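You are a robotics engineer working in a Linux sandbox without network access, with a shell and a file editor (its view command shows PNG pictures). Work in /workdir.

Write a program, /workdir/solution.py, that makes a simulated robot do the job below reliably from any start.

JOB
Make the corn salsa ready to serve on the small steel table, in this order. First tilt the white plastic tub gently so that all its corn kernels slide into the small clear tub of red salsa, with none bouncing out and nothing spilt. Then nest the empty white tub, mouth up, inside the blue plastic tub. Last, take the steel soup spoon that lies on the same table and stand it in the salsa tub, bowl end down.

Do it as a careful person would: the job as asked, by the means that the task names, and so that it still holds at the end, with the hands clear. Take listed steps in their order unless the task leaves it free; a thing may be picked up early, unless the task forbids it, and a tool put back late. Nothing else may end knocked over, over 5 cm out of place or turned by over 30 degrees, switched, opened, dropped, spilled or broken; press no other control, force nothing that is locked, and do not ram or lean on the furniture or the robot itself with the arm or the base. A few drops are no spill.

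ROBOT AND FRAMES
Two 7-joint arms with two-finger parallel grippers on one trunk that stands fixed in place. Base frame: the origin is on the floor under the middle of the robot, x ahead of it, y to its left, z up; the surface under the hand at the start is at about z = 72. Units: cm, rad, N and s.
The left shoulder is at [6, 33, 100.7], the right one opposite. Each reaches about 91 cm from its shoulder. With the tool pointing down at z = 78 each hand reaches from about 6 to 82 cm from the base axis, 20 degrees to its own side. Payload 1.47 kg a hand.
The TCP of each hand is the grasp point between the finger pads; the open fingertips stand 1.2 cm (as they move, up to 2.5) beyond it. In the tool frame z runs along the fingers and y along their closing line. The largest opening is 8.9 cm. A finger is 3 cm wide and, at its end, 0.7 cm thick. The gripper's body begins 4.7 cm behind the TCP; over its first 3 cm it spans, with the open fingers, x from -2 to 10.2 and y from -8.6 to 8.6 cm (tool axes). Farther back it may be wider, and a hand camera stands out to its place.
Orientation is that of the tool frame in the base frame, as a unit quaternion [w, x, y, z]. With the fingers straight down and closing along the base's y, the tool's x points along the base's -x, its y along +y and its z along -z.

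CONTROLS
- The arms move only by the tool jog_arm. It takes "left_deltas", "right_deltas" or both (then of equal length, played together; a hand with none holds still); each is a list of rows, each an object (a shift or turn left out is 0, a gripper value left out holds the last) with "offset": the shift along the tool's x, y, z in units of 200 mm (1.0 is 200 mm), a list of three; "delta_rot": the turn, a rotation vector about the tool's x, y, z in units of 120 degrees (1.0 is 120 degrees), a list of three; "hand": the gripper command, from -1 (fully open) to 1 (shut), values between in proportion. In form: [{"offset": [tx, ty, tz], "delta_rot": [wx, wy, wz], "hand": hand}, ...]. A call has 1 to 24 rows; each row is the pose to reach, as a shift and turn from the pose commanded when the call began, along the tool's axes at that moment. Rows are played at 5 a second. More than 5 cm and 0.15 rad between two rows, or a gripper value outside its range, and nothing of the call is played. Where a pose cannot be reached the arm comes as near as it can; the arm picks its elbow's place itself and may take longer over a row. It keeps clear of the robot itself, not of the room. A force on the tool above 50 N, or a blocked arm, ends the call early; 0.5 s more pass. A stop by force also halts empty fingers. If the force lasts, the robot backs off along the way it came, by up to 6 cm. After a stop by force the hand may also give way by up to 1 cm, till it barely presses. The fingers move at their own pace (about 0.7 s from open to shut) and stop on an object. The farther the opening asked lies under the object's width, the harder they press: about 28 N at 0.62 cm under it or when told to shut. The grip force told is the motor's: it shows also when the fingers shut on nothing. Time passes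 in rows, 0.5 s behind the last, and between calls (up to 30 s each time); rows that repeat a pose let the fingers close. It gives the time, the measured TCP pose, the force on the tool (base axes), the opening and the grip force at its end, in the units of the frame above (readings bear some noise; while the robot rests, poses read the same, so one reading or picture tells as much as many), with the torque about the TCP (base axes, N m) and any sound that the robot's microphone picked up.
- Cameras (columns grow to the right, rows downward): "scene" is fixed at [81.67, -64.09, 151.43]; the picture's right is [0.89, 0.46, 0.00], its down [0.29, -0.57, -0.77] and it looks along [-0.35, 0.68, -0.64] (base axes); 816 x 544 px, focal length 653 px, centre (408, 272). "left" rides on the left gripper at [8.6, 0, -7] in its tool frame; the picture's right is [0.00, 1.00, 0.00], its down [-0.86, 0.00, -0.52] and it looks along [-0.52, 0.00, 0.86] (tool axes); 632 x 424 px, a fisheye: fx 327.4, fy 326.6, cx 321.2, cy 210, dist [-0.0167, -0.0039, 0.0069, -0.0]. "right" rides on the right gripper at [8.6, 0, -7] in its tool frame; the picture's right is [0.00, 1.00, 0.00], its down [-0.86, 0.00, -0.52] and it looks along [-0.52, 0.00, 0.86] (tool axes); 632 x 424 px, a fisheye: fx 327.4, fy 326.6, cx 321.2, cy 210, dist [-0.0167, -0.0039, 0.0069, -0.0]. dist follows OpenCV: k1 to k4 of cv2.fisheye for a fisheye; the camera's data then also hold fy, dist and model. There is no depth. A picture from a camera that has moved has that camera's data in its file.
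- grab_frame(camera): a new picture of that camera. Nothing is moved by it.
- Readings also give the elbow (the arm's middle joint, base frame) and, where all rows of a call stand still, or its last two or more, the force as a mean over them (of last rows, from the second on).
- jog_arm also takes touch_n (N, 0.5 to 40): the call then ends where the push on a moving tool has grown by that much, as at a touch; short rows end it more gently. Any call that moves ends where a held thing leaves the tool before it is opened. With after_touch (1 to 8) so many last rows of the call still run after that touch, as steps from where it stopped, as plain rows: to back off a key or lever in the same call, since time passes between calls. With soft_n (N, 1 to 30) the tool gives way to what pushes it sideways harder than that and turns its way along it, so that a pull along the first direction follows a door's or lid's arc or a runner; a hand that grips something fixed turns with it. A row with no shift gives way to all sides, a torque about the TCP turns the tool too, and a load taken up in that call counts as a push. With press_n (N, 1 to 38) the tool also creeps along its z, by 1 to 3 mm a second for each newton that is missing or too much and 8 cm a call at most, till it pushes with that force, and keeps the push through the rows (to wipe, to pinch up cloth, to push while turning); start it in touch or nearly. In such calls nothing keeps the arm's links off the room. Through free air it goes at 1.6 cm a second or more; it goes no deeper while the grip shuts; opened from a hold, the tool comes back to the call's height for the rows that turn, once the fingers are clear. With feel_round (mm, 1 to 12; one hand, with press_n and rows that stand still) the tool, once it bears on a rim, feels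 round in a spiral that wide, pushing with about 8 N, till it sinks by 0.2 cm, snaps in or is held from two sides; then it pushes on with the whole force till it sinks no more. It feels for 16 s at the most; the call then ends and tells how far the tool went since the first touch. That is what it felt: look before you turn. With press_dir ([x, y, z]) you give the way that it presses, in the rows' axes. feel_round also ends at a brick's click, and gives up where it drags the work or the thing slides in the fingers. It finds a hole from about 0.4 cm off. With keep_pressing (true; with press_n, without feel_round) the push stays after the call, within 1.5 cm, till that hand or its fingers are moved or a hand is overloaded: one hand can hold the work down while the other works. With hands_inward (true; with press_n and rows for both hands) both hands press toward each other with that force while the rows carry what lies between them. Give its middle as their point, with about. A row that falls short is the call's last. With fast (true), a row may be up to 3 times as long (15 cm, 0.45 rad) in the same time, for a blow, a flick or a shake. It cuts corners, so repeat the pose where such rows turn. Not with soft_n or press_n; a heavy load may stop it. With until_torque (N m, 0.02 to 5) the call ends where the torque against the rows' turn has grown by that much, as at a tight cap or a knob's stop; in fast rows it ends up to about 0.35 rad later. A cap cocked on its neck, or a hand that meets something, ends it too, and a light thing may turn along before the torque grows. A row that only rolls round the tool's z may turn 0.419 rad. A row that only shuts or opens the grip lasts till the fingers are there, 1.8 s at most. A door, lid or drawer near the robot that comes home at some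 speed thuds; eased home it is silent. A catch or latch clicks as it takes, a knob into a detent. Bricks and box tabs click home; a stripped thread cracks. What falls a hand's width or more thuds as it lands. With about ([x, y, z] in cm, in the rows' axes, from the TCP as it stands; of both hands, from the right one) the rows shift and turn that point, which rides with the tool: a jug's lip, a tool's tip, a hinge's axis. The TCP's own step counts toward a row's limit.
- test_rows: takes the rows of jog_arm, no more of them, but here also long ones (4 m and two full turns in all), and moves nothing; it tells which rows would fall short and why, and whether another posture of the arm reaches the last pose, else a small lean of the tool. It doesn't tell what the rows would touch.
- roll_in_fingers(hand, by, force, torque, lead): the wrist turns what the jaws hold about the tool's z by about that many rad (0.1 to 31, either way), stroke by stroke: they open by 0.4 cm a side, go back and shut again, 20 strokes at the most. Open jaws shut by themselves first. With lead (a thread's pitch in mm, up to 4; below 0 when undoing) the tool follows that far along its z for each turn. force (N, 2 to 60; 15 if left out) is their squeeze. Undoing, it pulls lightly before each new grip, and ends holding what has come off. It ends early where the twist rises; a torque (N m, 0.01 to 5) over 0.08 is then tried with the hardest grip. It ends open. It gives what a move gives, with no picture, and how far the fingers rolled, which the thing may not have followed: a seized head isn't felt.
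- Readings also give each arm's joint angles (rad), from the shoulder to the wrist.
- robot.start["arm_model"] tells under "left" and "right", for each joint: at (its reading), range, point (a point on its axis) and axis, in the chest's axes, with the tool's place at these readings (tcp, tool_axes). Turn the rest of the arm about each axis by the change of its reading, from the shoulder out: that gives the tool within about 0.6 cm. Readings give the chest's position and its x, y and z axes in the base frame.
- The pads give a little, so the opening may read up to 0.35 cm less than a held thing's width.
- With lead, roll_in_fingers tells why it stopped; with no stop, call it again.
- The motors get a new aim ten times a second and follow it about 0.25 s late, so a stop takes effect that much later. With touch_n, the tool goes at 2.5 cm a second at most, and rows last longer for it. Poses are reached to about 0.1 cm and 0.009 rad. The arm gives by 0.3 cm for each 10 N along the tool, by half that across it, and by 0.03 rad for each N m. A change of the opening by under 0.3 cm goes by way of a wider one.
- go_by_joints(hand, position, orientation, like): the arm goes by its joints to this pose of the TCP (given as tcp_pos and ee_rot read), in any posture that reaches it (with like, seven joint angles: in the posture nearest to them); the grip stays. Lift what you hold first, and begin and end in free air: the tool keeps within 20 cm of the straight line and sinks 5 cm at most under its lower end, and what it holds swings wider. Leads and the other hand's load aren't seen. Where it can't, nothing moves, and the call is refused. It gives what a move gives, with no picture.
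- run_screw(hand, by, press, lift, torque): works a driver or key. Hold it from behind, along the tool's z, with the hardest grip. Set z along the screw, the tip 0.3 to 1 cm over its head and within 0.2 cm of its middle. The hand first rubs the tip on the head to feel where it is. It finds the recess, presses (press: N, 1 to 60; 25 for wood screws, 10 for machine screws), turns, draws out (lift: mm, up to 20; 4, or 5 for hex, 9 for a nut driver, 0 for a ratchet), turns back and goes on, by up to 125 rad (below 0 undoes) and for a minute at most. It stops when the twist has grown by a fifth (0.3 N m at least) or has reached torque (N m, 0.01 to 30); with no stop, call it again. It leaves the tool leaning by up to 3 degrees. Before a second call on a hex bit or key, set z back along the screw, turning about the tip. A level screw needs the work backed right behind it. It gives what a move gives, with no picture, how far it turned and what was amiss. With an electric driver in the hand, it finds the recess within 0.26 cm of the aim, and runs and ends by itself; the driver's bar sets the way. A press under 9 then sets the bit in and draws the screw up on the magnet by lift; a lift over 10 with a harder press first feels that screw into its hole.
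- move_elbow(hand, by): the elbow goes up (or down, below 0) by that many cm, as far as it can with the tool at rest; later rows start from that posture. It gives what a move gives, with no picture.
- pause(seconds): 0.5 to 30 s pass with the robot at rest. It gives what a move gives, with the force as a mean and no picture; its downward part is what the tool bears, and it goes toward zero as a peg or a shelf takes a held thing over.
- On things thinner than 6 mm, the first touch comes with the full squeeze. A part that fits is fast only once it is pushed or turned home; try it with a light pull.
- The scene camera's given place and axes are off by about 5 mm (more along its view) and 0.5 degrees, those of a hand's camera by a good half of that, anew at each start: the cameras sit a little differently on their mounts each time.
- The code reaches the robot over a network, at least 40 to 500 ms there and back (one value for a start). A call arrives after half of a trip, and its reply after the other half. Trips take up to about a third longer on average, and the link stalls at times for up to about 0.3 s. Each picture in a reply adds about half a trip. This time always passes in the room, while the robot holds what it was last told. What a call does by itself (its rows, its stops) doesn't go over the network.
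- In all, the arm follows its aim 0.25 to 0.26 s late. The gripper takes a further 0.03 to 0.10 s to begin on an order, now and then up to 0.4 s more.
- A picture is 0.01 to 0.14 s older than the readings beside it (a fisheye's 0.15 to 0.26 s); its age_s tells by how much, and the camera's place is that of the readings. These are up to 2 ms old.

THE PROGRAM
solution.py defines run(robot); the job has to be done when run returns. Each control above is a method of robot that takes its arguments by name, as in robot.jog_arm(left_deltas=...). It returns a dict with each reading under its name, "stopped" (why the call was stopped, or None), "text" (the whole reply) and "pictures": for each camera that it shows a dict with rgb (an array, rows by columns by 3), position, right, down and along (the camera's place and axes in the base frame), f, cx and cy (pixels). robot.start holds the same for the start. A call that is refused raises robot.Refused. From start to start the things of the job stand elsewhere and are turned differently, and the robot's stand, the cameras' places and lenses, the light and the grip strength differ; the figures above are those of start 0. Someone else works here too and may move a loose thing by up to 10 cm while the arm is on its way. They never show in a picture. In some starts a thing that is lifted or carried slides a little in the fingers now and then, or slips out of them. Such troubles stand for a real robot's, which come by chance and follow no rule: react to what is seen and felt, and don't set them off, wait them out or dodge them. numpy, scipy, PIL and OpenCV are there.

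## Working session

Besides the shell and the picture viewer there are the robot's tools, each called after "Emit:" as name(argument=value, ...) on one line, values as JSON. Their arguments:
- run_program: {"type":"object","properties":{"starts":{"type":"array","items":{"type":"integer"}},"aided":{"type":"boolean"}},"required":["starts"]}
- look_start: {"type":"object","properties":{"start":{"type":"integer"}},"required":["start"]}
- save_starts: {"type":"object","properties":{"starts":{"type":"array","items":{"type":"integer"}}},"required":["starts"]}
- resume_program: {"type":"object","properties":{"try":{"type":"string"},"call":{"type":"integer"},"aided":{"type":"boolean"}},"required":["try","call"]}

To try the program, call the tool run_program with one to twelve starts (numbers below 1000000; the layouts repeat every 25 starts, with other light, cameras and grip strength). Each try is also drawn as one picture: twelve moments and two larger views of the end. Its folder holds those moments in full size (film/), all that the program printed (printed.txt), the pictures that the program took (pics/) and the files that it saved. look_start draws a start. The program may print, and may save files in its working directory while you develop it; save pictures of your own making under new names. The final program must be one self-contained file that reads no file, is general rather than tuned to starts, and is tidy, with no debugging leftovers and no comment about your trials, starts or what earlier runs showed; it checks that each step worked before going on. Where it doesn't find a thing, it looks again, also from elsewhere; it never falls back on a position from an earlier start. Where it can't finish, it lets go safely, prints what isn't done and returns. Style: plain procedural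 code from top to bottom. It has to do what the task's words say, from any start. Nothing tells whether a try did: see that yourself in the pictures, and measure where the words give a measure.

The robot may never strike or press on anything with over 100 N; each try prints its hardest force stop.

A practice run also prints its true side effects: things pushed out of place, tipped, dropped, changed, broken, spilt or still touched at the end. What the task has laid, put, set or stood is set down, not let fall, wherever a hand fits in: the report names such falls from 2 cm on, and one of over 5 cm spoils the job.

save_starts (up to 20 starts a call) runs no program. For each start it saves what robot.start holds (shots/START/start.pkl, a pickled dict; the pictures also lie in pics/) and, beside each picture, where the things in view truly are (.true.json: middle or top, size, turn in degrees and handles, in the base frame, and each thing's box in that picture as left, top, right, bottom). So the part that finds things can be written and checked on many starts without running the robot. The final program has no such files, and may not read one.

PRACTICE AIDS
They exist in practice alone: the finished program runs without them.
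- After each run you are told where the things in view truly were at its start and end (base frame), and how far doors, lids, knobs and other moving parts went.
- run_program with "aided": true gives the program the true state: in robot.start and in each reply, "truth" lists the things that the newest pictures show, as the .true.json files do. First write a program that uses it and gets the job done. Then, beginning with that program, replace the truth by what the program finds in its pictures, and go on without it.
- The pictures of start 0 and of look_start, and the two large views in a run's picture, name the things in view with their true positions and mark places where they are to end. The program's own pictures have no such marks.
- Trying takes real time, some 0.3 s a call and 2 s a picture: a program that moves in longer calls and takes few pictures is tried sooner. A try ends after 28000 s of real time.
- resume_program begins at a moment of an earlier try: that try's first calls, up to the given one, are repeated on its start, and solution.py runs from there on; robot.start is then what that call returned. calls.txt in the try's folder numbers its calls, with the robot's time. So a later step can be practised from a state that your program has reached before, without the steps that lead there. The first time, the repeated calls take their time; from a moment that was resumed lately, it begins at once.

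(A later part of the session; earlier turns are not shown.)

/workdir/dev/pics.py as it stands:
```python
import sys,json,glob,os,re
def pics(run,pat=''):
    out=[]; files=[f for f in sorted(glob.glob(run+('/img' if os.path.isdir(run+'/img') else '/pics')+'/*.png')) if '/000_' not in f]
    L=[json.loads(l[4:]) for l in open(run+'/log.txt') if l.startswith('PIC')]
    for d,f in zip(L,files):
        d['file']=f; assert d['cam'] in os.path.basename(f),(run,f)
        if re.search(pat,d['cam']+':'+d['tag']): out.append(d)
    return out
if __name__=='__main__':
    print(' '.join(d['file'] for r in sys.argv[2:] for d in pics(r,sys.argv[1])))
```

```bash
cd /workdir/dev; cat p_head.py
```

```text
"""Pour the corn into the salsa, nest the white tub in the blue one, stand the spoon in the salsa."""
import cv2
import numpy as np
from scipy.spatial.transform import Rotation

# Sizes of the things (cm). A tub's frame lies in the middle of its mouth, with z out of it.
TABLE = 72.0
TUB_RIM, TUB_FOOT, TUB_HEIGHT, TUB_TAPER = 6.5, 5.0, 9.0, 9.5
NESTED_RISE = 3.1
SALSA_RIM, SALSA_FOOT, SALSA_HEIGHT = 4.9, 3.85, 10.2
# The spoon's frame lies on the table under its middle, with x toward the bowl.
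SPOON_TIP = np.array([8.85, 0.0, 1.1])
SPOON_HOLD = 3.3

SHOULDER = {"left": np.array([6.0, 33.0, 100.7]), "right": np.array([6.0, -33.0, 100.7])}
WRIST_UPRIGHT = [[0.2, -0.3, -0.1, 2.3, 0.0, 1.0, 0.0]]
WRIST_FLIPPED = [[0.2, -0.3, 0.0, 2.5, 2.7, -0.8, 0.0], [0.2, -0.3, 0.0, 2.5, -2.7, -0.8, 0.0]]
SHUT = 1.0

X, Y, Z = np.eye(3)
inv = np.linalg.inv
readings = {}


class Unfinished(Exception):
    """A step could not be done."""


# ---------------------------------------------------------------- geometry

def turn(axis, degrees):
    return Rotation.from_rotvec(np.asarray(axis) * np.radians(degrees)).as_matrix()


def heading(degrees):
    return turn(Z, degrees) @ X


def frame(position, axes=np.eye(3)):
    T = np.eye(4)
    T[:3, :3], T[:3, 3] = axes, position
    return T


def raised(T, height):
    return frame(height * Z) @ T


def placed(T, points):
    return np.asarray(points) @ T[:3, :3].T + T[:3, 3]


def apart(A, B):
    """Distance (cm) and angle (rad) between two frames."""
    return np.linalg.norm(A[:3, 3] - B[:3, 3]), Rotation.from_matrix(A[:3, :3].T @ B[:3, :3]).magnitude()


def blend(A, B, share):
    twist = Rotation.from_matrix(A[:3, :3].T @ B[:3, :3]).as_rotvec()
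    return frame(A[:3, 3] + share * (B[:3, 3] - A[:3, 3]), A[:3, :3] @ Rotation.from_rotvec(share * twist).as_matrix())


def between(A, B, step=3.5, angle=0.12):
    distance, twist = apart(A, B)
    count = int(np.ceil(max(distance / step, twist / angle, 1)))
    return [blend(A, B, (i + 1) / count) for i in range(count)]


def wrapped(degrees):
    return (degrees + 180) % 360 - 180


def bearing(hand, point):
    """Direction (degrees) in which a shoulder sees a point."""
    return np.degrees(np.arctan2(point[1] - SHOULDER[hand][1], point[0] - SHOULDER[hand][0]))


def tool_pose(position, yaw, lean):
    """Fingers down, camera on the side of yaw, then the fingers raised by lean toward that side."""
    return frame(position, turn(Z, yaw) @ turn(Y, -lean) @ np.diag([1.0, -1.0, -1.0]))


def spare_reach(hand, T):
    """How much farther (cm) the arm could stretch at this pose."""
    arm = SHOULDER[hand] - placed(T, [0, 0, -24.7])
    along = arm @ T[:3, 2]
    return 64.87 - np.hypot(np.sqrt(max(arm @ arm - along ** 2, 0)) - 7.6, along)


# ---------------------------------------------------------------- moving

def tcp(hand):
    w, x, y, z = readings[hand + "_ee_rot"]
    return frame(readings[hand + "_tcp_pos"], Rotation.from_quat([x, y, z, w]).as_matrix())


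def opening(hand):
    return readings[hand + "_grip_width"]


def follow(robot, hand, path, **options):
    """Play poses as rows. True if the hand got to the last one unhindered."""
    if "touch_n" not in options:
        path = path + path[-1:] * 2
    for first in range(0, len(path), 24):
        steps = [inv(tcp(hand)) @ T for T in path[first:first + 24]]
        if np.linalg.norm(steps[0][:3, 3]) > 4.9 or apart(steps[0], np.eye(4))[1] > 0.149:
            return False
        rows = [{"offset": (D[:3, 3] / 20).tolist(),
                 "delta_rot": (Rotation.from_matrix(D[:3, :3]).as_rotvec() / np.radians(120)).tolist()}
                for D in steps]
        readings.update(robot.jog_arm(**{hand + "_deltas": rows}, **options))
        if readings["stopped"]:
            return False
    distance, twist = apart(tcp(hand), path[-1])
    return distance < 0.8 and twist < 0.06


def move(robot, hand, *goals, step=3.5, angle=0.11, **options):
    path = [tcp(hand)]
    for goal in goals:
        path += between(path[-1], goal, step, angle)
    return follow(robot, hand, path[1:], **options)


def set_fingers(robot, hand, width):
    """Open the fingers to a width (cm); 0 shuts them with full force."""
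    readings.update(robot.jog_arm(**{hand + "_deltas": [{"hand": SHUT - 2 * width / 8.9}] * 4}))


def swing(robot, hand, goal):
    """Move to a pose, turning about the vertical the way that the last joint has room for."""
    def yaw_to_arm(T):
        return np.degrees(np.arctan2(T[0, 1], -T[1, 1])) - bearing(hand, T[:3, 3])

    start = tcp(hand)
    joint = np.degrees(readings[hand + "_joint angles"][6]) * (1 if hand == "left" else -1)
    sweep = (wrapped(yaw_to_arm(goal)) - joint - wrapped(yaw_to_arm(start) - joint)
             + bearing(hand, goal[:3, 3]) - bearing(hand, start[:3, 3]))
    unturned = frame(goal[:3, 3], turn(Z, -sweep) @ goal[:3, :3])
    stages = []
    for share in np.linspace(0, 1, 2 + int(abs(sweep) / 60))[1:]:
        T = blend(start, unturned, share)
        stages.append(frame(T[:3, 3], turn(Z, share * sweep) @ T[:3, :3]))
    return move(robot, hand, *stages)


def change_posture(robot, hand, goal, postures):
    x, y, z, w = Rotation.from_matrix(goal[:3, :3]).as_quat()
    for like in postures:
        try:
            readings.update(robot.go_by_joints(hand=hand, position=goal[:3, 3].tolist(),
                                               orientation=[w, x, y, z], like=like))
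        except robot.Refused:
            continue
        return not readings["stopped"]
    return False


def look(robot, camera):
    return robot.grab_frame(camera=camera)["pictures"][camera]
```

```bash
cd /workdir/dev; cat p_eyes.py
```

```text
# ---------------------------------------------------------------- outlines

def ring(radius, height, count=72):
    angles = np.linspace(0, 2 * np.pi, count + 1)
    return np.column_stack([radius * np.cos(angles), radius * np.sin(angles), np.full_like(angles, height)])


def strokes(*lines):
    """An outline: the pairs of neighbouring points along some lines."""
    return np.concatenate([np.stack([line[:-1], line[1:]], axis=1) for line in lines])


def handle_side():
    along = [-8.85, -7.0, -5.0, -3.0, 0.0, 2.0, 3.2, 4.3]
    heights = [0.3, 0.2, 0.45, 0.85, 1.4, 1.7, 1.55, 1.2]
    half_widths = [0.55, 0.55, 0.51, 0.44, 0.32, 0.25, 0.25, 0.27]
    x = np.linspace(-8.3, 3.7, 25)
    side = np.column_stack([x, np.interp(x, along, half_widths), np.interp(x, along, heights)])
    return strokes(side, ring(0.55, 0.3, 16)[4:9] - 8.3 * X)


def finger_outline():
    """Edges and screws of the fully open fingers, in the tool's frame."""
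    ends = [([1.64, 5.17, 0.83], [1.64, 5.19, -0.52]), ([1.64, 5.25, -0.77], [1.64, 5.27, -2.77]),
            ([1.64, 4.65, 0.95], [1.64, 5.1, 0.95]), ([1.64, 4.7, 0.43], [1.64, 4.68, -2.47]),
            ([1.34, 4.45, 0.96], [-1.16, 4.45, 0.96]), ([-1.41, 4.45, 0.63], [-1.41, 4.45, -2.67])]
    lines = [np.linspace(a, b, 9) for a, b in ends]
    lines += [ring(radius, 1.64, 12)[:, ::-1] + [0, 5.42, -3.52] for radius in (0.28, 0.45)]
    return strokes(*lines, *[line * [1, -1, 1] for line in lines])


FINGERS = finger_outline()
HANDLE = [handle_side(), handle_side() * [1, -1, 1]]
BOWL = strokes(ring(1, 1.15, 32) * [2.42, 2.25, 1] + 6.55 * X)
SPOON = HANDLE + [BOWL]
TUB = strokes(ring(6.65, 0))
SALSA = strokes(ring(4.33, -2.1))
TUB_BODY = np.vstack([ring(6.9, 0), ring(5.3, -TUB_HEIGHT)])


# ---------------------------------------------------------------- seeing

def project(picture, points):
    """Where points of the room show in a picture, as column + 1j * row."""
    offset = points - picture["position"]
    across, depth = offset @ picture["right"] + 1j * (offset @ picture["down"]), offset @ picture["along"]
    if picture.get("model") == "fisheye":
        angle = np.arctan2(abs(across), depth)
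        across *= angle * np.polyval(np.r_[picture["dist"][::-1], 1], np.minimum(angle, 1.3) ** 2) / (abs(across) + 1e-9)
    else:
        across /= np.maximum(depth, 1e-3)
    return picture["cx"] + picture["f"] * across.real + 1j * (picture["cy"] + picture.get("fy", picture["f"]) * across.imag)


def sample(image, pixels):
    return cv2.remap(image, np.float32(np.atleast_2d(pixels.real)), np.float32(np.atleast_2d(pixels.imag)), cv2.INTER_LINEAR)


def patch(picture, points):
    """The pixels that the convex hull of some points covers."""
    pixels = project(picture, points)
    corners = np.int32(np.column_stack([pixels.real, pixels.imag]))
    return cv2.fillConvexPoly(np.zeros(picture["rgb"].shape[:2], np.uint8), cv2.convexHull(corners), 1) > 0


def behind_gripper(picture, T, width):
    """The part of a hand's picture that its own gripper or the rim of the lens hides."""
    rows, columns = np.indices(picture["rgb"].shape[:2])
    hidden = (rows > 400) | (np.hypot(columns - picture["cx"], rows - picture["cy"]) > 340)
    pad, tip = width / 2, 2.5 - 1.35 * (width / 8.9) ** 3
    finger = [(pad - 0.12, tip), (pad + 0.95, tip), (pad + 1.3, tip - 1.8), (pad + 1.3, tip - 4.8), (pad - 0.12, tip - 4.8)]
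    link = [(pad, tip - 4.5), (pad + 1.6, tip - 3.9), (pad + 3.4, tip - 6.0), (7.2, -5.0), (pad + 0.5, -5.5)]
    for side in (1, -1):
        for section in (finger, link):
            hidden |= patch(picture, placed(T, [[x, side * y, z] for x in (1.7, -1.6) for y, z in section]))
    return hidden


def edge_field(shades, clear):
    """Sharp edges and thin lines as vectors at twice their angle, so that light and dark count alike."""
    smooth = cv2.GaussianBlur(shades, (0, 0), 0.8)
    slopes = (cv2.Sobel(smooth, -1, 1, 0) + 1j * cv2.Sobel(smooth, -1, 0, 1)) / 8
    xx, xy, yy = (cv2.Sobel(smooth, -1, order, 2 - order) / 4 for order in (2, 1, 0))
    edges = -(slopes ** 2 + 1.8 * (xx - yy + 2j * xy) * (xx + yy)).mean(axis=2)
    power = abs(edges) + 1e-12
    ridge = np.maximum(power - 0.9 * cv2.GaussianBlur(power, (0, 0), 3), 0)
    edges *= ridge / power / (cv2.dilate(ridge, None) + 0.006 ** 2)
    edges *= cv2.erode(np.uint8(clear > 0.99), None, iterations=2)
    return np.float32(np.dstack([edges.real, edges.imag]))


def prepared(picture, hidden):
    shades, clear = np.log(np.float32(picture["rgb"]) + 10), np.float32(~hidden)
    return dict(picture, shades=shades, clear=clear, edges=edge_field(shades, clear))


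def agreement(pictures, outline, frames, blur):
    """How well an outline lies on edges, summed over its strokes and the pictures, for each of many frames."""
    points = np.einsum("nij,skj->nski", frames[:, :3, :3], outline, optimize=True) + frames[:, None, None, :3, 3]
    total = 0
    for picture in pictures:
        pixels = project(picture, points)
        way = (pixels[..., 1] - pixels[..., 0]) ** 2
        edges = sample(cv2.GaussianBlur(picture["edges"], (0, 0), blur), pixels.mean(axis=2))
        total += ((edges[..., 0] * way.real + edges[..., 1] * way.imag) / (abs(way) + 1e-9)).sum(axis=1)
    return total


def quality(pictures, outline, T):
    """The mean agreement of the strokes in view: near 0 on clutter, at most 1."""
    seen = sum(sample(picture["clear"], project(picture, placed(T, outline[:, 0]))).sum() for picture in pictures)
    return agreement(pictures, outline, T[None], 0.7)[0] / max(seen, 0.5 * len(outline) * len(pictures))


def fit(pictures, outline, guess, spread, blurs=(4, 3, 2, 1.4, 1, 0.7, 0.5)):
    """Shift and turn a frame until its outline lies on edges; spread gives the doubt in cm and degrees."""
    random = np.random.default_rng(0)
    middle, scatter = np.zeros(6), np.diag(np.square(spread, dtype=float))
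    for blur in blurs:
        tries = random.multivariate_normal(middle, scatter, 400)
        frames = np.tile(np.eye(4), (len(tries), 1, 1))
        frames[:, :3, :3] = Rotation.from_rotvec(np.radians(tries[:, 3:])).as_matrix()
        frames[:, :3, 3] = tries[:, :3]
        order = np.argsort(-agreement(pictures, outline, guess @ frames, blur))[:16]
        middle, scatter = tries[order].mean(axis=0), 1.5 * np.cov(tries[order].T) + 0.04 * scatter
    return guess @ frames[order[0]]


def sweep(pictures, parts, height, centre, reach, yaws=(0,), count=8, cell=0.12):
    """The likeliest frames of a thing that stands level at a known height, within reach of a centre."""
    margin, size = int(10 / cell), int(2 * reach / cell)
    ticks = (np.arange(size + 2 * margin) - margin) * cell - reach
    x, y = np.meshgrid(centre[0] + ticks, centre[1] + ticks)
    planes = {}
    for level in set(np.round(np.concatenate(parts)[:, 0, 2] / 0.4)):
        edges = 0
        for picture in pictures:
            pixels = project(picture, np.dstack([x, y, np.full_like(x, height + 0.4 * level)]))
            edges += edge_field(sample(picture["shades"], pixels), sample(picture["clear"], pixels))
        planes[level] = cv2.split(cv2.GaussianBlur(edges, (0, 0), 1.0))

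    def scores(outline, yaw):
        total = np.zeros((size, size), np.float32)
        for a, b in outline @ turn(Z, yaw).T:
            column, row = margin + np.int32(np.round((a + b)[:2] / 2 / cell))
            way = np.exp(2j * np.arctan2(b[1] - a[1], b[0] - a[0]))
            for edges, weight in zip(planes[np.round(a[2] / 0.4)], (way.real, way.imag)):
                total = cv2.scaleAdd(edges[row:row + size, column:column + size], weight, total)
        return np.maximum(total, 0)

    best, best_yaw = np.zeros((2, size, size), np.float32)
    for yaw in yaws:
        score = np.prod([scores(outline, yaw) for outline in parts], axis=0)
        best_yaw[score > best] = yaw
        best = np.maximum(best, score)
    rows, columns = np.nonzero((best == cv2.dilate(best, np.ones((15, 15)))) & (best > 0))
    order = np.argsort(-best[rows, columns])[:count]
    return [frame([x[0, column + margin], y[row + margin, 0], height], turn(Z, best_yaw[row, column]))
            for row, column in zip(rows[order], columns[order])]
```

```bash
cd /workdir/dev; cat e8.py; cat harness.py; cat keep.sh; ls -la . ../data | head -120
```

```text
import json
LOG=open('log.txt','w')
def log(*a): print(*a,file=LOG,flush=True)
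TR={}; NCALL=[0]
def wrap_robot(robot):
    for name in ('jog_arm','grab_frame','pause','go_by_joints','test_rows','move_elbow'):
        def w(f,name):
            def g(**k):
                try: r=f(**k)
                except robot.Refused as e: NCALL[0]+=1; log('REFUSED',name,str(e)[:300]); raise
                NCALL[0]+=1
                if name in('jog_arm','go_by_joints'):
                    h=k.get('hand') or ('left' if 'left_deltas' in k else 'right')
                    log(NCALL[0],name[:3],h,r['clock'],r[h+'_tcp_pos'],'w',r[h+'_grip_width'],'q',np.round(r[h+'_joint angles'],1).tolist(),'elb',np.round(r[h+'_elbow']).astype(int).tolist(),'F',r[h+'_force'],(r['stopped'] or '')[:80],*[l[:100] for l in r['text'].split('\n') if 'sound' in l.lower() or 'heard' in l.lower()])
                if name=='grab_frame' and 'truth' in r: TR['t']=r['truth']
                return r
            return g
        setattr(robot,name,w(getattr(robot,name),name))
KN={}
def snap(robot,cam,tag,**extra):
    p=look(robot,cam)
    for t in TR['t']:
        if t['name']=='salsa tub': KN['salsa']=t
        if t['name']=='soup spoon': KN['spoon']=t
    tubs=[t for t in TR['t'] if t['name']=='plastic tub']
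    if 'white' not in KN and len(tubs)==2: KN['white']=max(tubs,key=lambda t:t['centre'][1]); KN['blue']=min(tubs,key=lambda t:t['centre'][1])
    elif 'white' in KN:
        for t in tubs:
            isw = t['centre'][2]>77.2 or (not KN.get('lifted') and np.linalg.norm(np.subtract(t['centre'],KN['white']['centre']))<np.linalg.norm(np.subtract(t['centre'],KN['blue']['centre'])))
            KN['white' if isw else 'blue']=t
    log('PIC',json.dumps(dict(n=NCALL[0],cam=cam,tag=tag,tcp=tcp(cam).round(4).tolist() if cam!='scene' else None,truth={k:[v['centre'],v['tilt'],v['yaw']] for k,v in KN.items() if k!='lifted'},**{k:np.round(v,4).tolist() for k,v in extra.items()})))
    return p
def pos(k,z): return np.r_[KN[k]['centre'][:2],z]
def rim_grip(lean):
    r=np.radians(lean)
    return frame([0,-6.1,0],turn(X,TUB_TAPER))@tool_pose([-.008*lean,0,2.45*np.cos(r)+1.5*np.sin(r)-4.0],0,lean)
def upright(P,a): return frame(P,turn(Z,bearing('left',P)-np.degrees(np.arctan2(10,24.7*np.sin(np.radians(a))))))
def pouring(S,way,side,tilt,H):
    d=heading(way); R=turn(np.cross(Z,d),tilt); lip=R@(TUB_RIM*d); foot=R@(TUB_FOOT*d-TUB_HEIGHT*Z)
    T=frame(S-1.6*d+(1.0+max(0,lip[2]-foot[2]))*Z-lip,R@turn(Z,way-90+side))
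    return raised(T,max(0,86.3-placed(T@H,[0,0,-29])[2]))
def run(robot):
    wrap_robot(robot); readings.update(robot.start)
    move(robot,'right',frame([38,-30,112],tcp('right')[:3,:3])); swing(robot,'right',tool_pose([46,-26,104],0,22)); set_fingers(robot,'right',2.9)
    move(robot,'left',frame([42,30,112],tcp('left')[:3,:3])); swing(robot,'left',tool_pose([62,16,107],-10,42)); set_fingers(robot,'left',3.6)
    snap(robot,'left','survey'); snap(robot,'scene','survey'); snap(robot,'right','survey')
    move(robot,'right',tool_pose([34,-58,106],-40,22))
    a=35
    for k in range(4):
        H=rim_grip(a); G=lambda: upright(pos('white',81),a)@H
        move(robot,'left',raised(G(),12)); snap(robot,'left','white12')
        move(robot,'left',raised(G(),5.4)); W=pos('white',81); snap(robot,'left','white5')
        if np.linalg.norm(W-pos('white',81))>.3: continue
        T=upright(W,a); ok=move(robot,'left',T@H,step=.6,touch_n=5); snap(robot,'left','white0')
        if ok and np.linalg.norm(W-pos('white',81))<.5:
            set_fingers(robot,'left',0); H=inv(T)@tcp('left'); snap(robot,'left','held0',H=H)
            if move(robot,'left',raised(T@H,13),step=1,angle=.05) and opening('left')>.4: break
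        set_fingers(robot,'left',3.6); move(robot,'left',raised(tcp('left'),8)); snap(robot,'left','white12')
    KN['lifted']=1
    snap(robot,'left','held',H=H)
    def carry(T,step=2,angle=.06): return follow(robot,'left',[P@H for P in between(tcp('left')@inv(H),T,step,angle)])
    for k in range(3):
        S=pos('salsa',82.2); f=bearing('left',S)
        carry(upright(S+14*heading(f+70)+11.8*Z,a)); snap(robot,'left','salsa_look',H=H)
        if np.linalg.norm(S-pos('salsa',82.2))>1: continue
        for side in (25,15,0):
            if min(spare_reach('left',pouring(S,f+102,side,t,H)@H) for t in range(65,131,5))>2: break
        log('side',side)
        at=lambda t: pouring(S,f+102,side,t,H)
        carry(raised(at(40),1.5)); follow(robot,'left',[at(t)@H for t in np.arange(42,67,2)]); snap(robot,'left','pour66',H=H)
        if np.linalg.norm(S-pos('salsa',82.2))<.5: break
    for t0 in range(66,126,10):
        follow(robot,'left',[at(t)@H for t in np.arange(t0+.5,t0+10.1,.5)]); snap(robot,'left','pour%d'%(t0+10),H=H)
    snap(robot,'scene','pourend')
    follow(robot,'left',[at(t)@H for t in np.arange(122,38,-4)]+[raised(at(40),1.5)@H])
    for k in range(3):
        B=pos('blue',81)
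        carry(upright(B+13*heading(bearing('left',B)+90)+13*Z,a)); snap(robot,'left','blue_look',H=H)
        if np.linalg.norm(B-pos('blue',81))>1: continue
        carry(upright(B+11*Z,a)); snap(robot,'left','blue_over',H=H)
        if np.linalg.norm(B-pos('blue',81))<.5: break
    move(robot,'left',upright(B+5*Z,a)@H,step=.5,touch_n=3)
    move(robot,'left',upright(B+2*Z,a)@H,step=.2,touch_n=3); log('nest rise',(tcp('left')@inv(H))[2,3]-81)
    set_fingers(robot,'left',2.4)
    move(robot,'left',raised(tcp('left'),11),step=1.5); snap(robot,'left','nested')
    move(robot,'left',tool_pose([55,32,104],-60,55))
    move(robot,'right',tool_pose([46,-26,104],0,22)); snap(robot,'right','survey2'); snap(robot,'scene','survey2')
    grip=tool_pose([-SPOON_HOLD-.4,0,2.7],180,-10)
    def spoon(): return frame(pos('spoon',72),turn(Z,KN['spoon']['yaw']))
    G=spoon()@grip
    away=np.cos(np.radians(KN['spoon']['yaw']-bearing('right',G[:3,3])))>0
    PLAIN=tool_pose([48,-30,108],4,45); FLIPPED=tool_pose([48,-30,108],184,-45)
    if away: move(robot,'right',PLAIN); change_posture(robot,'right',FLIPPED,WRIST_FLIPPED)
    move(robot,'right',raised(G,22))
    for k in range(5):
        move(robot,'right',raised(spoon()@grip,14)); snap(robot,'right','spoon14')
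        move(robot,'right',raised(spoon()@grip,8)); snap(robot,'right','spoon8')
        P=spoon(); G=P@grip
        move(robot,'right',raised(G,2.5)); snap(robot,'right','spoon2')
        if apart(P,spoon())[0]>.4: continue
        move(robot,'right',raised(G,-1),step=.25,touch_n=3); log('touch',tcp('right')[2,3]-G[2,3])
        set_fingers(robot,'right',0); Hs=inv(P)@tcp('right'); snap(robot,'right','spoon0',H=Hs)
        if opening('right')>.5 and move(robot,'right',raised(G,9),step=1) and opening('right')>.5: break
        set_fingers(robot,'right',2.9); snap(robot,'right','spoonlost')
    snap(robot,'right','spoonheld',H=Hs)
    move(robot,'right',raised(G,22),step=2.5)
    S=pos('salsa',82.2); way=bearing('right',S)+35; u=heading(way)
    def stood(p,pitch): return frame(p,turn(Z,way+180)@turn(Y,pitch))@frame(-SPOON_TIP)@Hs
    move(robot,'right',stood(S-15*u+8*Z,48)); snap(robot,'right','spoonfar',H=Hs)
    move(robot,'right',stood(S-11*u+3*Z,52)); snap(robot,'right','salsa_look2',H=Hs)
    S=pos('salsa',82.2)
    move(robot,'right',stood(S-1.0*u+2*Z,72),step=2); snap(robot,'right','spoonover',H=Hs)
    move(robot,'right',stood(S-1.0*u-7*Z,72),step=.5,touch_n=2)
    move(robot,'right',stood(S-1.0*u-10.5*Z,72),step=.2,touch_n=2); log('tip',placed(tcp('right')@inv(Hs),SPOON_TIP)); snap(robot,'right','spoonin',H=Hs)
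    set_fingers(robot,'right',3.2)
    move(robot,'right',tcp('right')@frame([0,0,-7]),step=1.5); snap(robot,'right','stood')
    move(robot,'right',tool_pose(S-10*u+18*Z,way,45)); snap(robot,'right','end'); snap(robot,'left','end'); snap(robot,'scene','end')
import sys,glob,json,time,re
sys.path.insert(0,'/workdir/dev')
import numpy as np, cv2
from pics import pics
import geo
exec(open('/workdir/dev/p_head.py').read()); exec(open('/workdir/dev/p_eyes.py').read())
CORRECT=True
RUNS=sorted(glob.glob('/workdir/data/*'))
def widths(run):
    w={'left':8.9,'right':8.9}; out={}
    for l in open(run+'/log.txt'):
        m=re.match(r'\d+ (jog|go_) (left|right) .*? w ([\d.]+)',l)
        if m: w[m[2]]=float(m[3])
        if l.startswith('PIC'): d=json.loads(l[4:]); out[d['n']]=dict(w)
    return out
CAL={}
def calib(run,h):
    if (run,h) not in CAL:
        p=geo.loadpic(run+'/img/000_%s.png'%h); p=prepared(p,np.zeros(p['rgb'].shape[:2],bool))
        d=[d for d in pics(run,'^'+h+':')][0]; q=geo.loadpic(d['file'])
        cam=lambda p: frame(p['position'],np.column_stack([p['right'],p['down'],p['along']]))
        T0=cam(p)@inv(cam(q))@np.array(d['tcp'])
        T=fit([p],FINGERS,T0,[.3,.3,.3,0,0,0],blurs=(6,4,3,2,1.4,1,.7,.5)); qq=quality([p],FINGERS,T)
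        CAL[run,h]=(inv(T0)@T)[:3,3],qq
    return CAL[run,h]
def cases(pat,runs=None):
    for r in runs or RUNS:
        w=widths(r)
        for d in pics(r,pat):
            p=geo.loadpic(d['file']); d['run']=r.split('/')[-1]; d['w']=w[d['n']].get(d['cam'])
            if d['cam']!='scene' and CORRECT: p['position']=p['position']-np.array(d['tcp'])[:3,:3]@calib(r,d['cam'])[0]
            yield d,prepared(p,np.zeros(p['rgb'].shape[:2],bool) if d['cam']=='scene' else behind_gripper(p,np.array(d['tcp']),d['w']))
def draw(p,outline,T,col,img=None):
    img=p['rgb'].copy() if img is None else img
    px=project(p,placed(T,outline))
    for a,b in px: cv2.line(img,(int(a.real*16),int(a.imag*16)),(int(b.real*16),int(b.imag*16)),col,1,cv2.LINE_AA,4)
    return img
def montage(ims,cols,w=None,f='/tmp/a.png'):
    if w: ims=[cv2.resize(i,(w,int(w*ims[0].shape[0]/ims[0].shape[1])),interpolation=cv2.INTER_AREA) for i in ims]
    while len(ims)%cols: ims.append(np.zeros_like(ims[0]))
    cv2.imwrite(f,np.vstack([np.hstack(ims[i:i+cols]) for i in range(0,len(ims),cols)])[...,::-1])
def label(im,t): cv2.putText(im,t,(4,16),0,.55,(255,255,0),1,cv2.LINE_AA); return im

OLD=[r for r in RUNS if '/015' in r or '/016' in r]; VIEWS=[r for r in RUNS if '/017' in r]
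#!/bin/bash
# copy run pictures + logs to /workdir/data
mkdir -p /workdir/data
for r in /workdir/runs/*; do n=$(basename $r); if [ -d $r/pics ] && [ -f $r/log.txt ] && [ ! -d /workdir/data/$n ] && [ $(ls $r/pics | wc -l) -gt 6 ]; then mkdir -p /workdir/data/$n/img; cp $r/pics/* /workdir/data/$n/img/; cp $r/log.txt /workdir/data/$n/; fi; done
.:
total 112
drwxr-xr-x 2 agent agent 4096 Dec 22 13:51 .
drwxr-xr-x 8 agent agent 4096 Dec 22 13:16 ..
-rw-r--r-- 1 agent agent 4402 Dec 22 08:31 base.py
-rw-r--r-- 1 agent agent 1457 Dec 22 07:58 e1.py
-rw-r--r-- 1 agent agent 2177 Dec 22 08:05 e2.py
-rw-r--r-- 1 agent agent 1509 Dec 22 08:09 e3.py
-rw-r--r-- 1 agent agent 3664 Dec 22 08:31 e4.py
-rw-r--r-- 1 agent agent 1460 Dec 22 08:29 e5.py
-rw-r--r-- 1 agent agent 1853 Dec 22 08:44 e6.py
-rw-r--r-- 1 agent agent 1072 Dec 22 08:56 e7.py
-rw-r--r-- 1 agent agent 7812 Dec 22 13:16 e8.py
-rw-r--r-- 1 agent agent 3437 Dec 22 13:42 e9.py
-rw-r--r-- 1 agent agent 1628 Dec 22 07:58 geo.py
-rw-r--r-- 1 agent agent 2275 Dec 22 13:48 harness.py
-rwxr-xr-x 1 agent agent  344 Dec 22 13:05 keep.sh
-rw-r--r-- 1 agent agent    0 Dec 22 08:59 log.txt
-rw-r--r-- 1 agent agent  557 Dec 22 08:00 mont.py
-rw-r--r-- 1 agent agent 8222 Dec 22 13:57 p_eyes.py
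-rw-r--r-- 1 agent agent 5648 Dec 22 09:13 p_head.py
-rw-r--r-- 1 agent agent  544 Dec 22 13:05 pics.py
-rw-r--r-- 1 agent agent 1155 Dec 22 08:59 pourcheck.py
-rw-r--r-- 1 agent agent  635 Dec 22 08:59 pourcheck2.py
-rw-r--r-- 1 agent agent 1346 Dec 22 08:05 reach.py
-rw-r--r-- 1 agent agent  324 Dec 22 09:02 showlog.py

../data:
total 116
drwxr-xr-x 29 agent agent 4096 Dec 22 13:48 .
drwxr-xr-x  8 agent agent 4096 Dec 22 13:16 ..
drwxr-xr-x  3 agent agent 4096 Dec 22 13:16 015_start26
drwxr-xr-x  3 agent agent 4096 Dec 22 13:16 015_start28
drwxr-xr-x  3 agent agent 4096 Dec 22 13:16 015_start30
drwxr-xr-x  3 agent agent 4096 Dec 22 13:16 015_start32
drwxr-xr-x  3 agent agent 4096 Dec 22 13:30 016_start25
drwxr-xr-x  3 agent agent 4096 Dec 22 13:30 016_start27
drwxr-xr-x  3 agent agent 4096 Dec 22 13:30 016_start29
drwxr-xr-x  3 agent agent 4096 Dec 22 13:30 016_start31
drwxr-xr-x  3 agent agent 4096 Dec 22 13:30 016_start33
drwxr-xr-x  3 agent agent 4096 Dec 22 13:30 016_start34
drwxr-xr-x  3 agent agent 4096 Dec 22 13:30 016_start35
drwxr-xr-x  3 agent agent 4096 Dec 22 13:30 016_start36
drwxr-xr-x  3 agent agent 4096 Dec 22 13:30 016_start37
drwxr-xr-x  3 agent agent 4096 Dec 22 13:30 016_start38
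drwxr-xr-x  3 agent agent 4096 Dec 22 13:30 016_start39
drwxr-xr-x  3 agent agent 4096 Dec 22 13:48 017_start25
drwxr-xr-x  3 agent agent 4096 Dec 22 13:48 017_start51
drwxr-xr-x  3 agent agent 4096 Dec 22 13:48 017_start52
drwxr-xr-x  3 agent agent 4096 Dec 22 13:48 017_start53
drwxr-xr-x  3 agent agent 4096 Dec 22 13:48 017_start54
drwxr-xr-x  3 agent agent 4096 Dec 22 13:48 017_start55
drwxr-xr-x  3 agent agent 4096 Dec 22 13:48 017_start56
drwxr-xr-x  3 agent agent 4096 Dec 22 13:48 017_start57
drwxr-xr-x  3 agent agent 4096 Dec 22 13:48 017_start58
drwxr-xr-x  3 agent agent 4096 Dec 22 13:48 017_start59
drwxr-xr-x  3 agent agent 4096 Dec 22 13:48 017_start60
drwxr-xr-x  3 agent agent 4096 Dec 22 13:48 017_start61
```

```bash
cd /workdir; cat dev/e9.py; cat dev/pics.py dev/geo.py dev/mont.py; ls runs | tail -15; ls runs/016_start25 | head; head -c 2500 data/016_start25/log.txt
```

```text
import json
LOG=open('log.txt','w')
def log(*a): print(*a,file=LOG,flush=True)
TR={}; NCALL=[0]
def wrap_robot(robot):
    for name in ('jog_arm','grab_frame','pause','go_by_joints','test_rows','move_elbow'):
        def w(f,name):
            def g(**k):
                try: r=f(**k)
                except robot.Refused as e: NCALL[0]+=1; log('REFUSED',name,str(e)[:300]); raise
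                NCALL[0]+=1
                if name in('jog_arm','go_by_joints'):
                    h=k.get('hand') or ('left' if 'left_deltas' in k else 'right')
                    log(NCALL[0],name[:3],h,r['clock'],r[h+'_tcp_pos'],'w',r[h+'_grip_width'],'q',np.round(r[h+'_joint angles'],1).tolist(),'elb',np.round(r[h+'_elbow']).astype(int).tolist(),'F',r[h+'_force'],(r['stopped'] or '')[:80],*[l[:100] for l in r['text'].split('\n') if 'sound' in l.lower() or 'heard' in l.lower()])
                if name=='grab_frame' and 'truth' in r: TR['t']=r['truth']
                return r
            return g
        setattr(robot,name,w(getattr(robot,name),name))
KN={}
def snap(robot,cam,tag,**extra):
    p=look(robot,cam)
    for t in TR['t']:
        if t['name']=='salsa tub': KN['salsa']=t
        if t['name']=='soup spoon': KN['spoon']=t
    tubs=[t for t in TR['t'] if t['name']=='plastic tub']
    if 'white' not in KN and len(tubs)==2: KN['white']=max(tubs,key=lambda t:t['centre'][1]); KN['blue']=min(tubs,key=lambda t:t['centre'][1])
    elif 'white' in KN:
        for t in tubs:
            isw = t['centre'][2]>77.2 or (not KN.get('lifted') and np.linalg.norm(np.subtract(t['centre'],KN['white']['centre']))<np.linalg.norm(np.subtract(t['centre'],KN['blue']['centre'])))
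            KN['white' if isw else 'blue']=t
    log('PIC',json.dumps(dict(n=NCALL[0],cam=cam,tag=tag,tcp=tcp(cam).round(4).tolist() if cam!='scene' else None,truth={k:[v['centre'],v['tilt'],v['yaw']] for k,v in KN.items() if k!='lifted'},**{k:np.round(v,4).tolist() for k,v in extra.items()})))
    return p
def pos(k,z): return np.r_[KN[k]['centre'][:2],z]
def rim_grip(lean):
    r=np.radians(lean)
    return frame([0,-6.1,0],turn(X,TUB_TAPER))@tool_pose([-.008*lean,0,2.45*np.cos(r)+1.5*np.sin(r)-4.0],0,lean)
def upright(P,a): return frame(P,turn(Z,bearing('left',P)-np.degrees(np.arctan2(10,24.7*np.sin(np.radians(a))))))
def pouring(S,way,side,tilt,H):
    d=heading(way); R=turn(np.cross(Z,d),tilt); lip=R@(TUB_RIM*d); foot=R@(TUB_FOOT*d-TUB_HEIGHT*Z)
    T=frame(S-1.6*d+(1.0+max(0,lip[2]-foot[2]))*Z-lip,R@turn(Z,way-90+side))
    return raised(T,max(0,86.3-placed(T@H,[0,0,-29])[2]))
def run(robot):
    wrap_robot(robot); readings.update(robot.start)
    V=tool_pose([46,-26,100],0,22)
    move(robot,'right',frame([38,-30,112],tcp('right')[:3,:3])); swing(robot,'right',V)
    log('posture',change_posture(robot,'right',V,[[0.2,0,0,2.3,0,0.7,0]]))
    L=tool_pose([62,16,107],-10,42)
    move(robot,'left',frame([42,30,112],tcp('left')[:3,:3])); swing(robot,'left',L)
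    log('posture',change_posture(robot,'left',L,[[0.2,0,0,2.2,-0.2,0.35,0.3]]))
    snap(robot,'left','survey')
    log('park',move(robot,'left',tool_pose([55,32,104],-60,55)))
    snap(robot,'scene','survey')
    for k,(P,yaw,lean) in enumerate([([54,-26,94],0,15),([44,-20,94],0,15),([42,-33,94],0,15),([42,-27,90],0,25),([38,-32,92],55,25),([38,-22,94],-45,20),([36,-27,92],0,10)]):
        log('view',k,move(robot,'right',tool_pose(P,yaw,lean))); snap(robot,'right','view%d'%k)
import sys,json,glob,os,re
def pics(run,pat=''):
    out=[]; files=[f for f in sorted(glob.glob(run+('/img' if os.path.isdir(run+'/img') else '/pics')+'/*.png')) if '/000_' not in f]
    L=[json.loads(l[4:]) for l in open(run+'/log.txt') if l.startswith('PIC')]
    for d,f in zip(L,files):
        d['file']=f; assert d['cam'] in os.path.basename(f),(run,f)
        if re.search(pat,d['cam']+':'+d['tag']): out.append(d)
    return out
if __name__=='__main__':
    print(' '.join(d['file'] for r in sys.argv[2:] for d in pics(r,sys.argv[1])))
import numpy as np, pickle, json, cv2
def load(i): return pickle.load(open(f'/workdir/shots/{i}/start.pkl','rb'))
def truth(i):
    th={}
    for c in ['scene','left','right']:
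        for t in json.load(open(f'/workdir/shots/{i}/pics/000_{c}.true.json'))['things']:
            th[(t['name'],tuple(t['centre']))]=t
    return list(th.values())
def proj(p,P):
    P=np.asarray(P,float); d=P-p['position']
    x,y,z=d@p['right'],d@p['down'],d@p['along']
    if p.get('model')=='fisheye':
        r=np.hypot(x,y); th=np.arctan2(r,z); k=p['dist']
        td=th*(1+k[0]*th**2+k[1]*th**4+k[2]*th**6+k[3]*th**8); s=td/np.maximum(r,1e-9)
        return np.stack([p['cx']+p['f']*x*s,p['cy']+p['fy']*y*s],-1)
    return np.stack([p['cx']+p['f']*x/z,p['cy']+p['f']*y/z],-1)
def ray(p,uv):
    uv=np.asarray(uv,float)
    a=(uv[...,0]-p['cx'])/p['f']; b=(uv[...,1]-p['cy'])/p.get('fy',p['f'])
    if p.get('model')=='fisheye':
        td=np.hypot(a,b); th=td.copy(); k=p['dist']
        for _ in range(8): th=td/(1+k[0]*th**2+k[1]*th**4+k[2]*th**6+k[3]*th**8)
        s=np.sin(th)/np.maximum(td,1e-9); a,b,c=a*s,b*s,np.cos(th)
    else: c=np.ones_like(a)
    d=a[...,None]*p['right']+b[...,None]*p['down']+c[...,None]*p['along']
    return d/np.linalg.norm(d,axis=-1,keepdims=True)
def onz(p,uv,z):
    d=ray(p,uv); return p['position']+d*((z-p['position'][2])/d[...,2])[...,None]
def loadpic(path):
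    from PIL import Image
    p=json.load(open(path.replace('.png','.json')))
    for k in ['position','right','down','along','dist']:
        if k in p: p[k]=np.array(p[k])
    p['rgb']=np.array(Image.open(path).convert('RGB')); return p
import sys
from PIL import Image, ImageDraw
# mont.py cols width files...
cols=int(sys.argv[1]); w=int(sys.argv[2]); fs=sys.argv[3:]
h=int(w*2/3)
im=Image.new('RGB',(w*cols,h*((len(fs)+cols-1)//cols)))
for j,f in enumerate(fs):
    a=Image.open(f).convert('RGB'); a.thumbnail((w,h)) if a.width>=w else None
    if a.width<w: s=min(w/a.width,h/a.height); a=a.resize((int(a.width*s),int(a.height*s)),Image.LANCZOS)
    ImageDraw.Draw(a).text((3,3),'/'.join(f.split('/')[-3::2]),fill=(255,255,0))
    im.paste(a,(w*(j%cols),h*(j//cols)))
im.save('/tmp/a.png')
016_start37
016_start38
016_start39
017_start25
017_start51
017_start52
017_start53
017_start54
017_start55
017_start56
017_start57
017_start58
017_start59
017_start60
017_start61
calls.txt
film
film.png
log.txt
pics
printed.txt
solution.py
1 jog right 2.3 [38.03, -30.01, 111.92] w 8.87 q [0.7, -0.6, -0.4, 2.1, -0.2, 1.6, -2.8] elb [-2, -43, 128] F [0.3, 0.4, 0.3] 
2 jog right 7.9 [43.97, -27.02, 106.03] w 8.87 q [0.2, -0.5, -0.2, 2.3, 0.1, 1.1, -0.7] elb [-3, -36, 129] F [0.0, -0.5, -0.3] 
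3 jog right 10.7 [45.99, -25.89, 104.0] w 8.87 q [0.0, -0.5, 0.2, 2.5, 0.0, 0.8, 0.2] elb [-4, -32, 129] F [0.4, -0.1, -0.3] 
4 jog right 12.9 [45.99, -25.88, 104.0] w 2.88 q [0.0, -0.5, 0.2, 2.5, 0.0, 0.8, 0.2] elb [-4, -32, 129] F [-1.1, -0.7, 0.2] 
5 jog left 14.6 [41.94, 30.0, 111.94] w 8.86 q [2.0, -1.2, -0.8, 1.9, -0.9, 2.2, -2.1] elb [20, 56, 114] F [0.6, 0.3, -0.2] 
6 jog left 20.2 [57.96, 18.82, 107.98] w 8.86 q [1.8, -1.0, -1.2, 2.0, -0.9, 1.0, 0.1] elb [16, 54, 119] F [0.0, -1.1, 0.4] 
7 jog left 22.6 [62.15, 15.98, 107.09] w 8.86 q [1.9, -0.6, -1.3, 2.1, -1.2, 0.7, 0.9] elb [15, 46, 126] F [0.0, 0.3, 0.3] 
8 jog left 24.6 [62.14, 15.98, 107.08] w 3.58 q [1.9, -0.6, -1.3, 2.1, -1.2, 0.7, 0.9] elb [15, 45, 126] F [0.2, 0.0, -1.0] 
PIC {"n": 9, "cam": "left", "tag": "survey", "tcp": [[0.7346, -0.1746, 0.6556, 62.14], [-0.1306, -0.9846, -0.1159, 15.98], [0.6658, -0.0005, -0.7461, 107.08], [0.0, 0.0, 0.0, 1.0]], "truth": {"salsa": [[57.7, -10.3, 77.1], 0, 175.0], "spoon": [[31.7, -25.5, 72.9], 0, 152.0], "white": [[72.2, 29.0, 76.5], 0, -90.0], "blue": [[70.4, 4.8, 76.5], 0, 15.0]}}
PIC {"n": 10, "cam": "scene", "tag": "survey", "tcp": null, "truth": {"salsa": [[57.7, -10.3, 77.1], 0, 175.0], "spoon": [[31.7, -25.5, 72.9], 0, 152.0], "white": [[72.2, 29.0, 76.5], 0, -90.0], "blue": [[70.4, 4.8, 76.5], 0, 15.0]}}
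PIC {"n": 11, "cam": "right", "tag": "survey", "tcp": [[0.9286, 0.0043, 0.3712, 45.99], [0.0035, -1.0, 0.0027, -25.89], [0.3712, -0.0012, -0.9286, 104.0], [0.0, 0.0, 0.0, 1.0]], "truth": {"salsa": [[57.7, -10.3, 77.1], 0, 175.0], "spoon": [[31.7, -25.5, 72.9], 0, 152.0], "white": [[72.2, 29.0, 76.5], 0, -90.0], "blue": [[70.4, 4.8, 76.5], 0, 15.0]}}
12 jog right 29.0 [33.95, -58.13, 106.05] w 2.88 q [-0.4, -0.7, -0.2, 2.5, -0.2, 1.0, 0.1] elb [-8, -28, 127] F [0.0, 0.7, 0.1] 
13 jog left 31.3 [68.18, 24.56, 91.59] w 3.58 q [2.0, -0.9, -1.8, 2.0, -1.3, 0.6, 0.2] elb [21, 52, 117] F [-1.2, 0.3, -0.1] 
PIC {"n": 14, "cam": "left", "tag": "white12", "tcp": [[0.5818, -0.6129, 0.5347, 68.18], [-0.5857, -0.7719, -0.2474, 24.56], [0.5643, -0.1692, -0.808, 91.59], [0.0, 0.0, 0.0, 1.0]], "truth": {"salsa": [[57.7, -10.3, 77.1], 0, 175.0], "spoon": [[31.7, -25.5, 72.9], 0, 152.0], "white": [[72.2, 29.0
```

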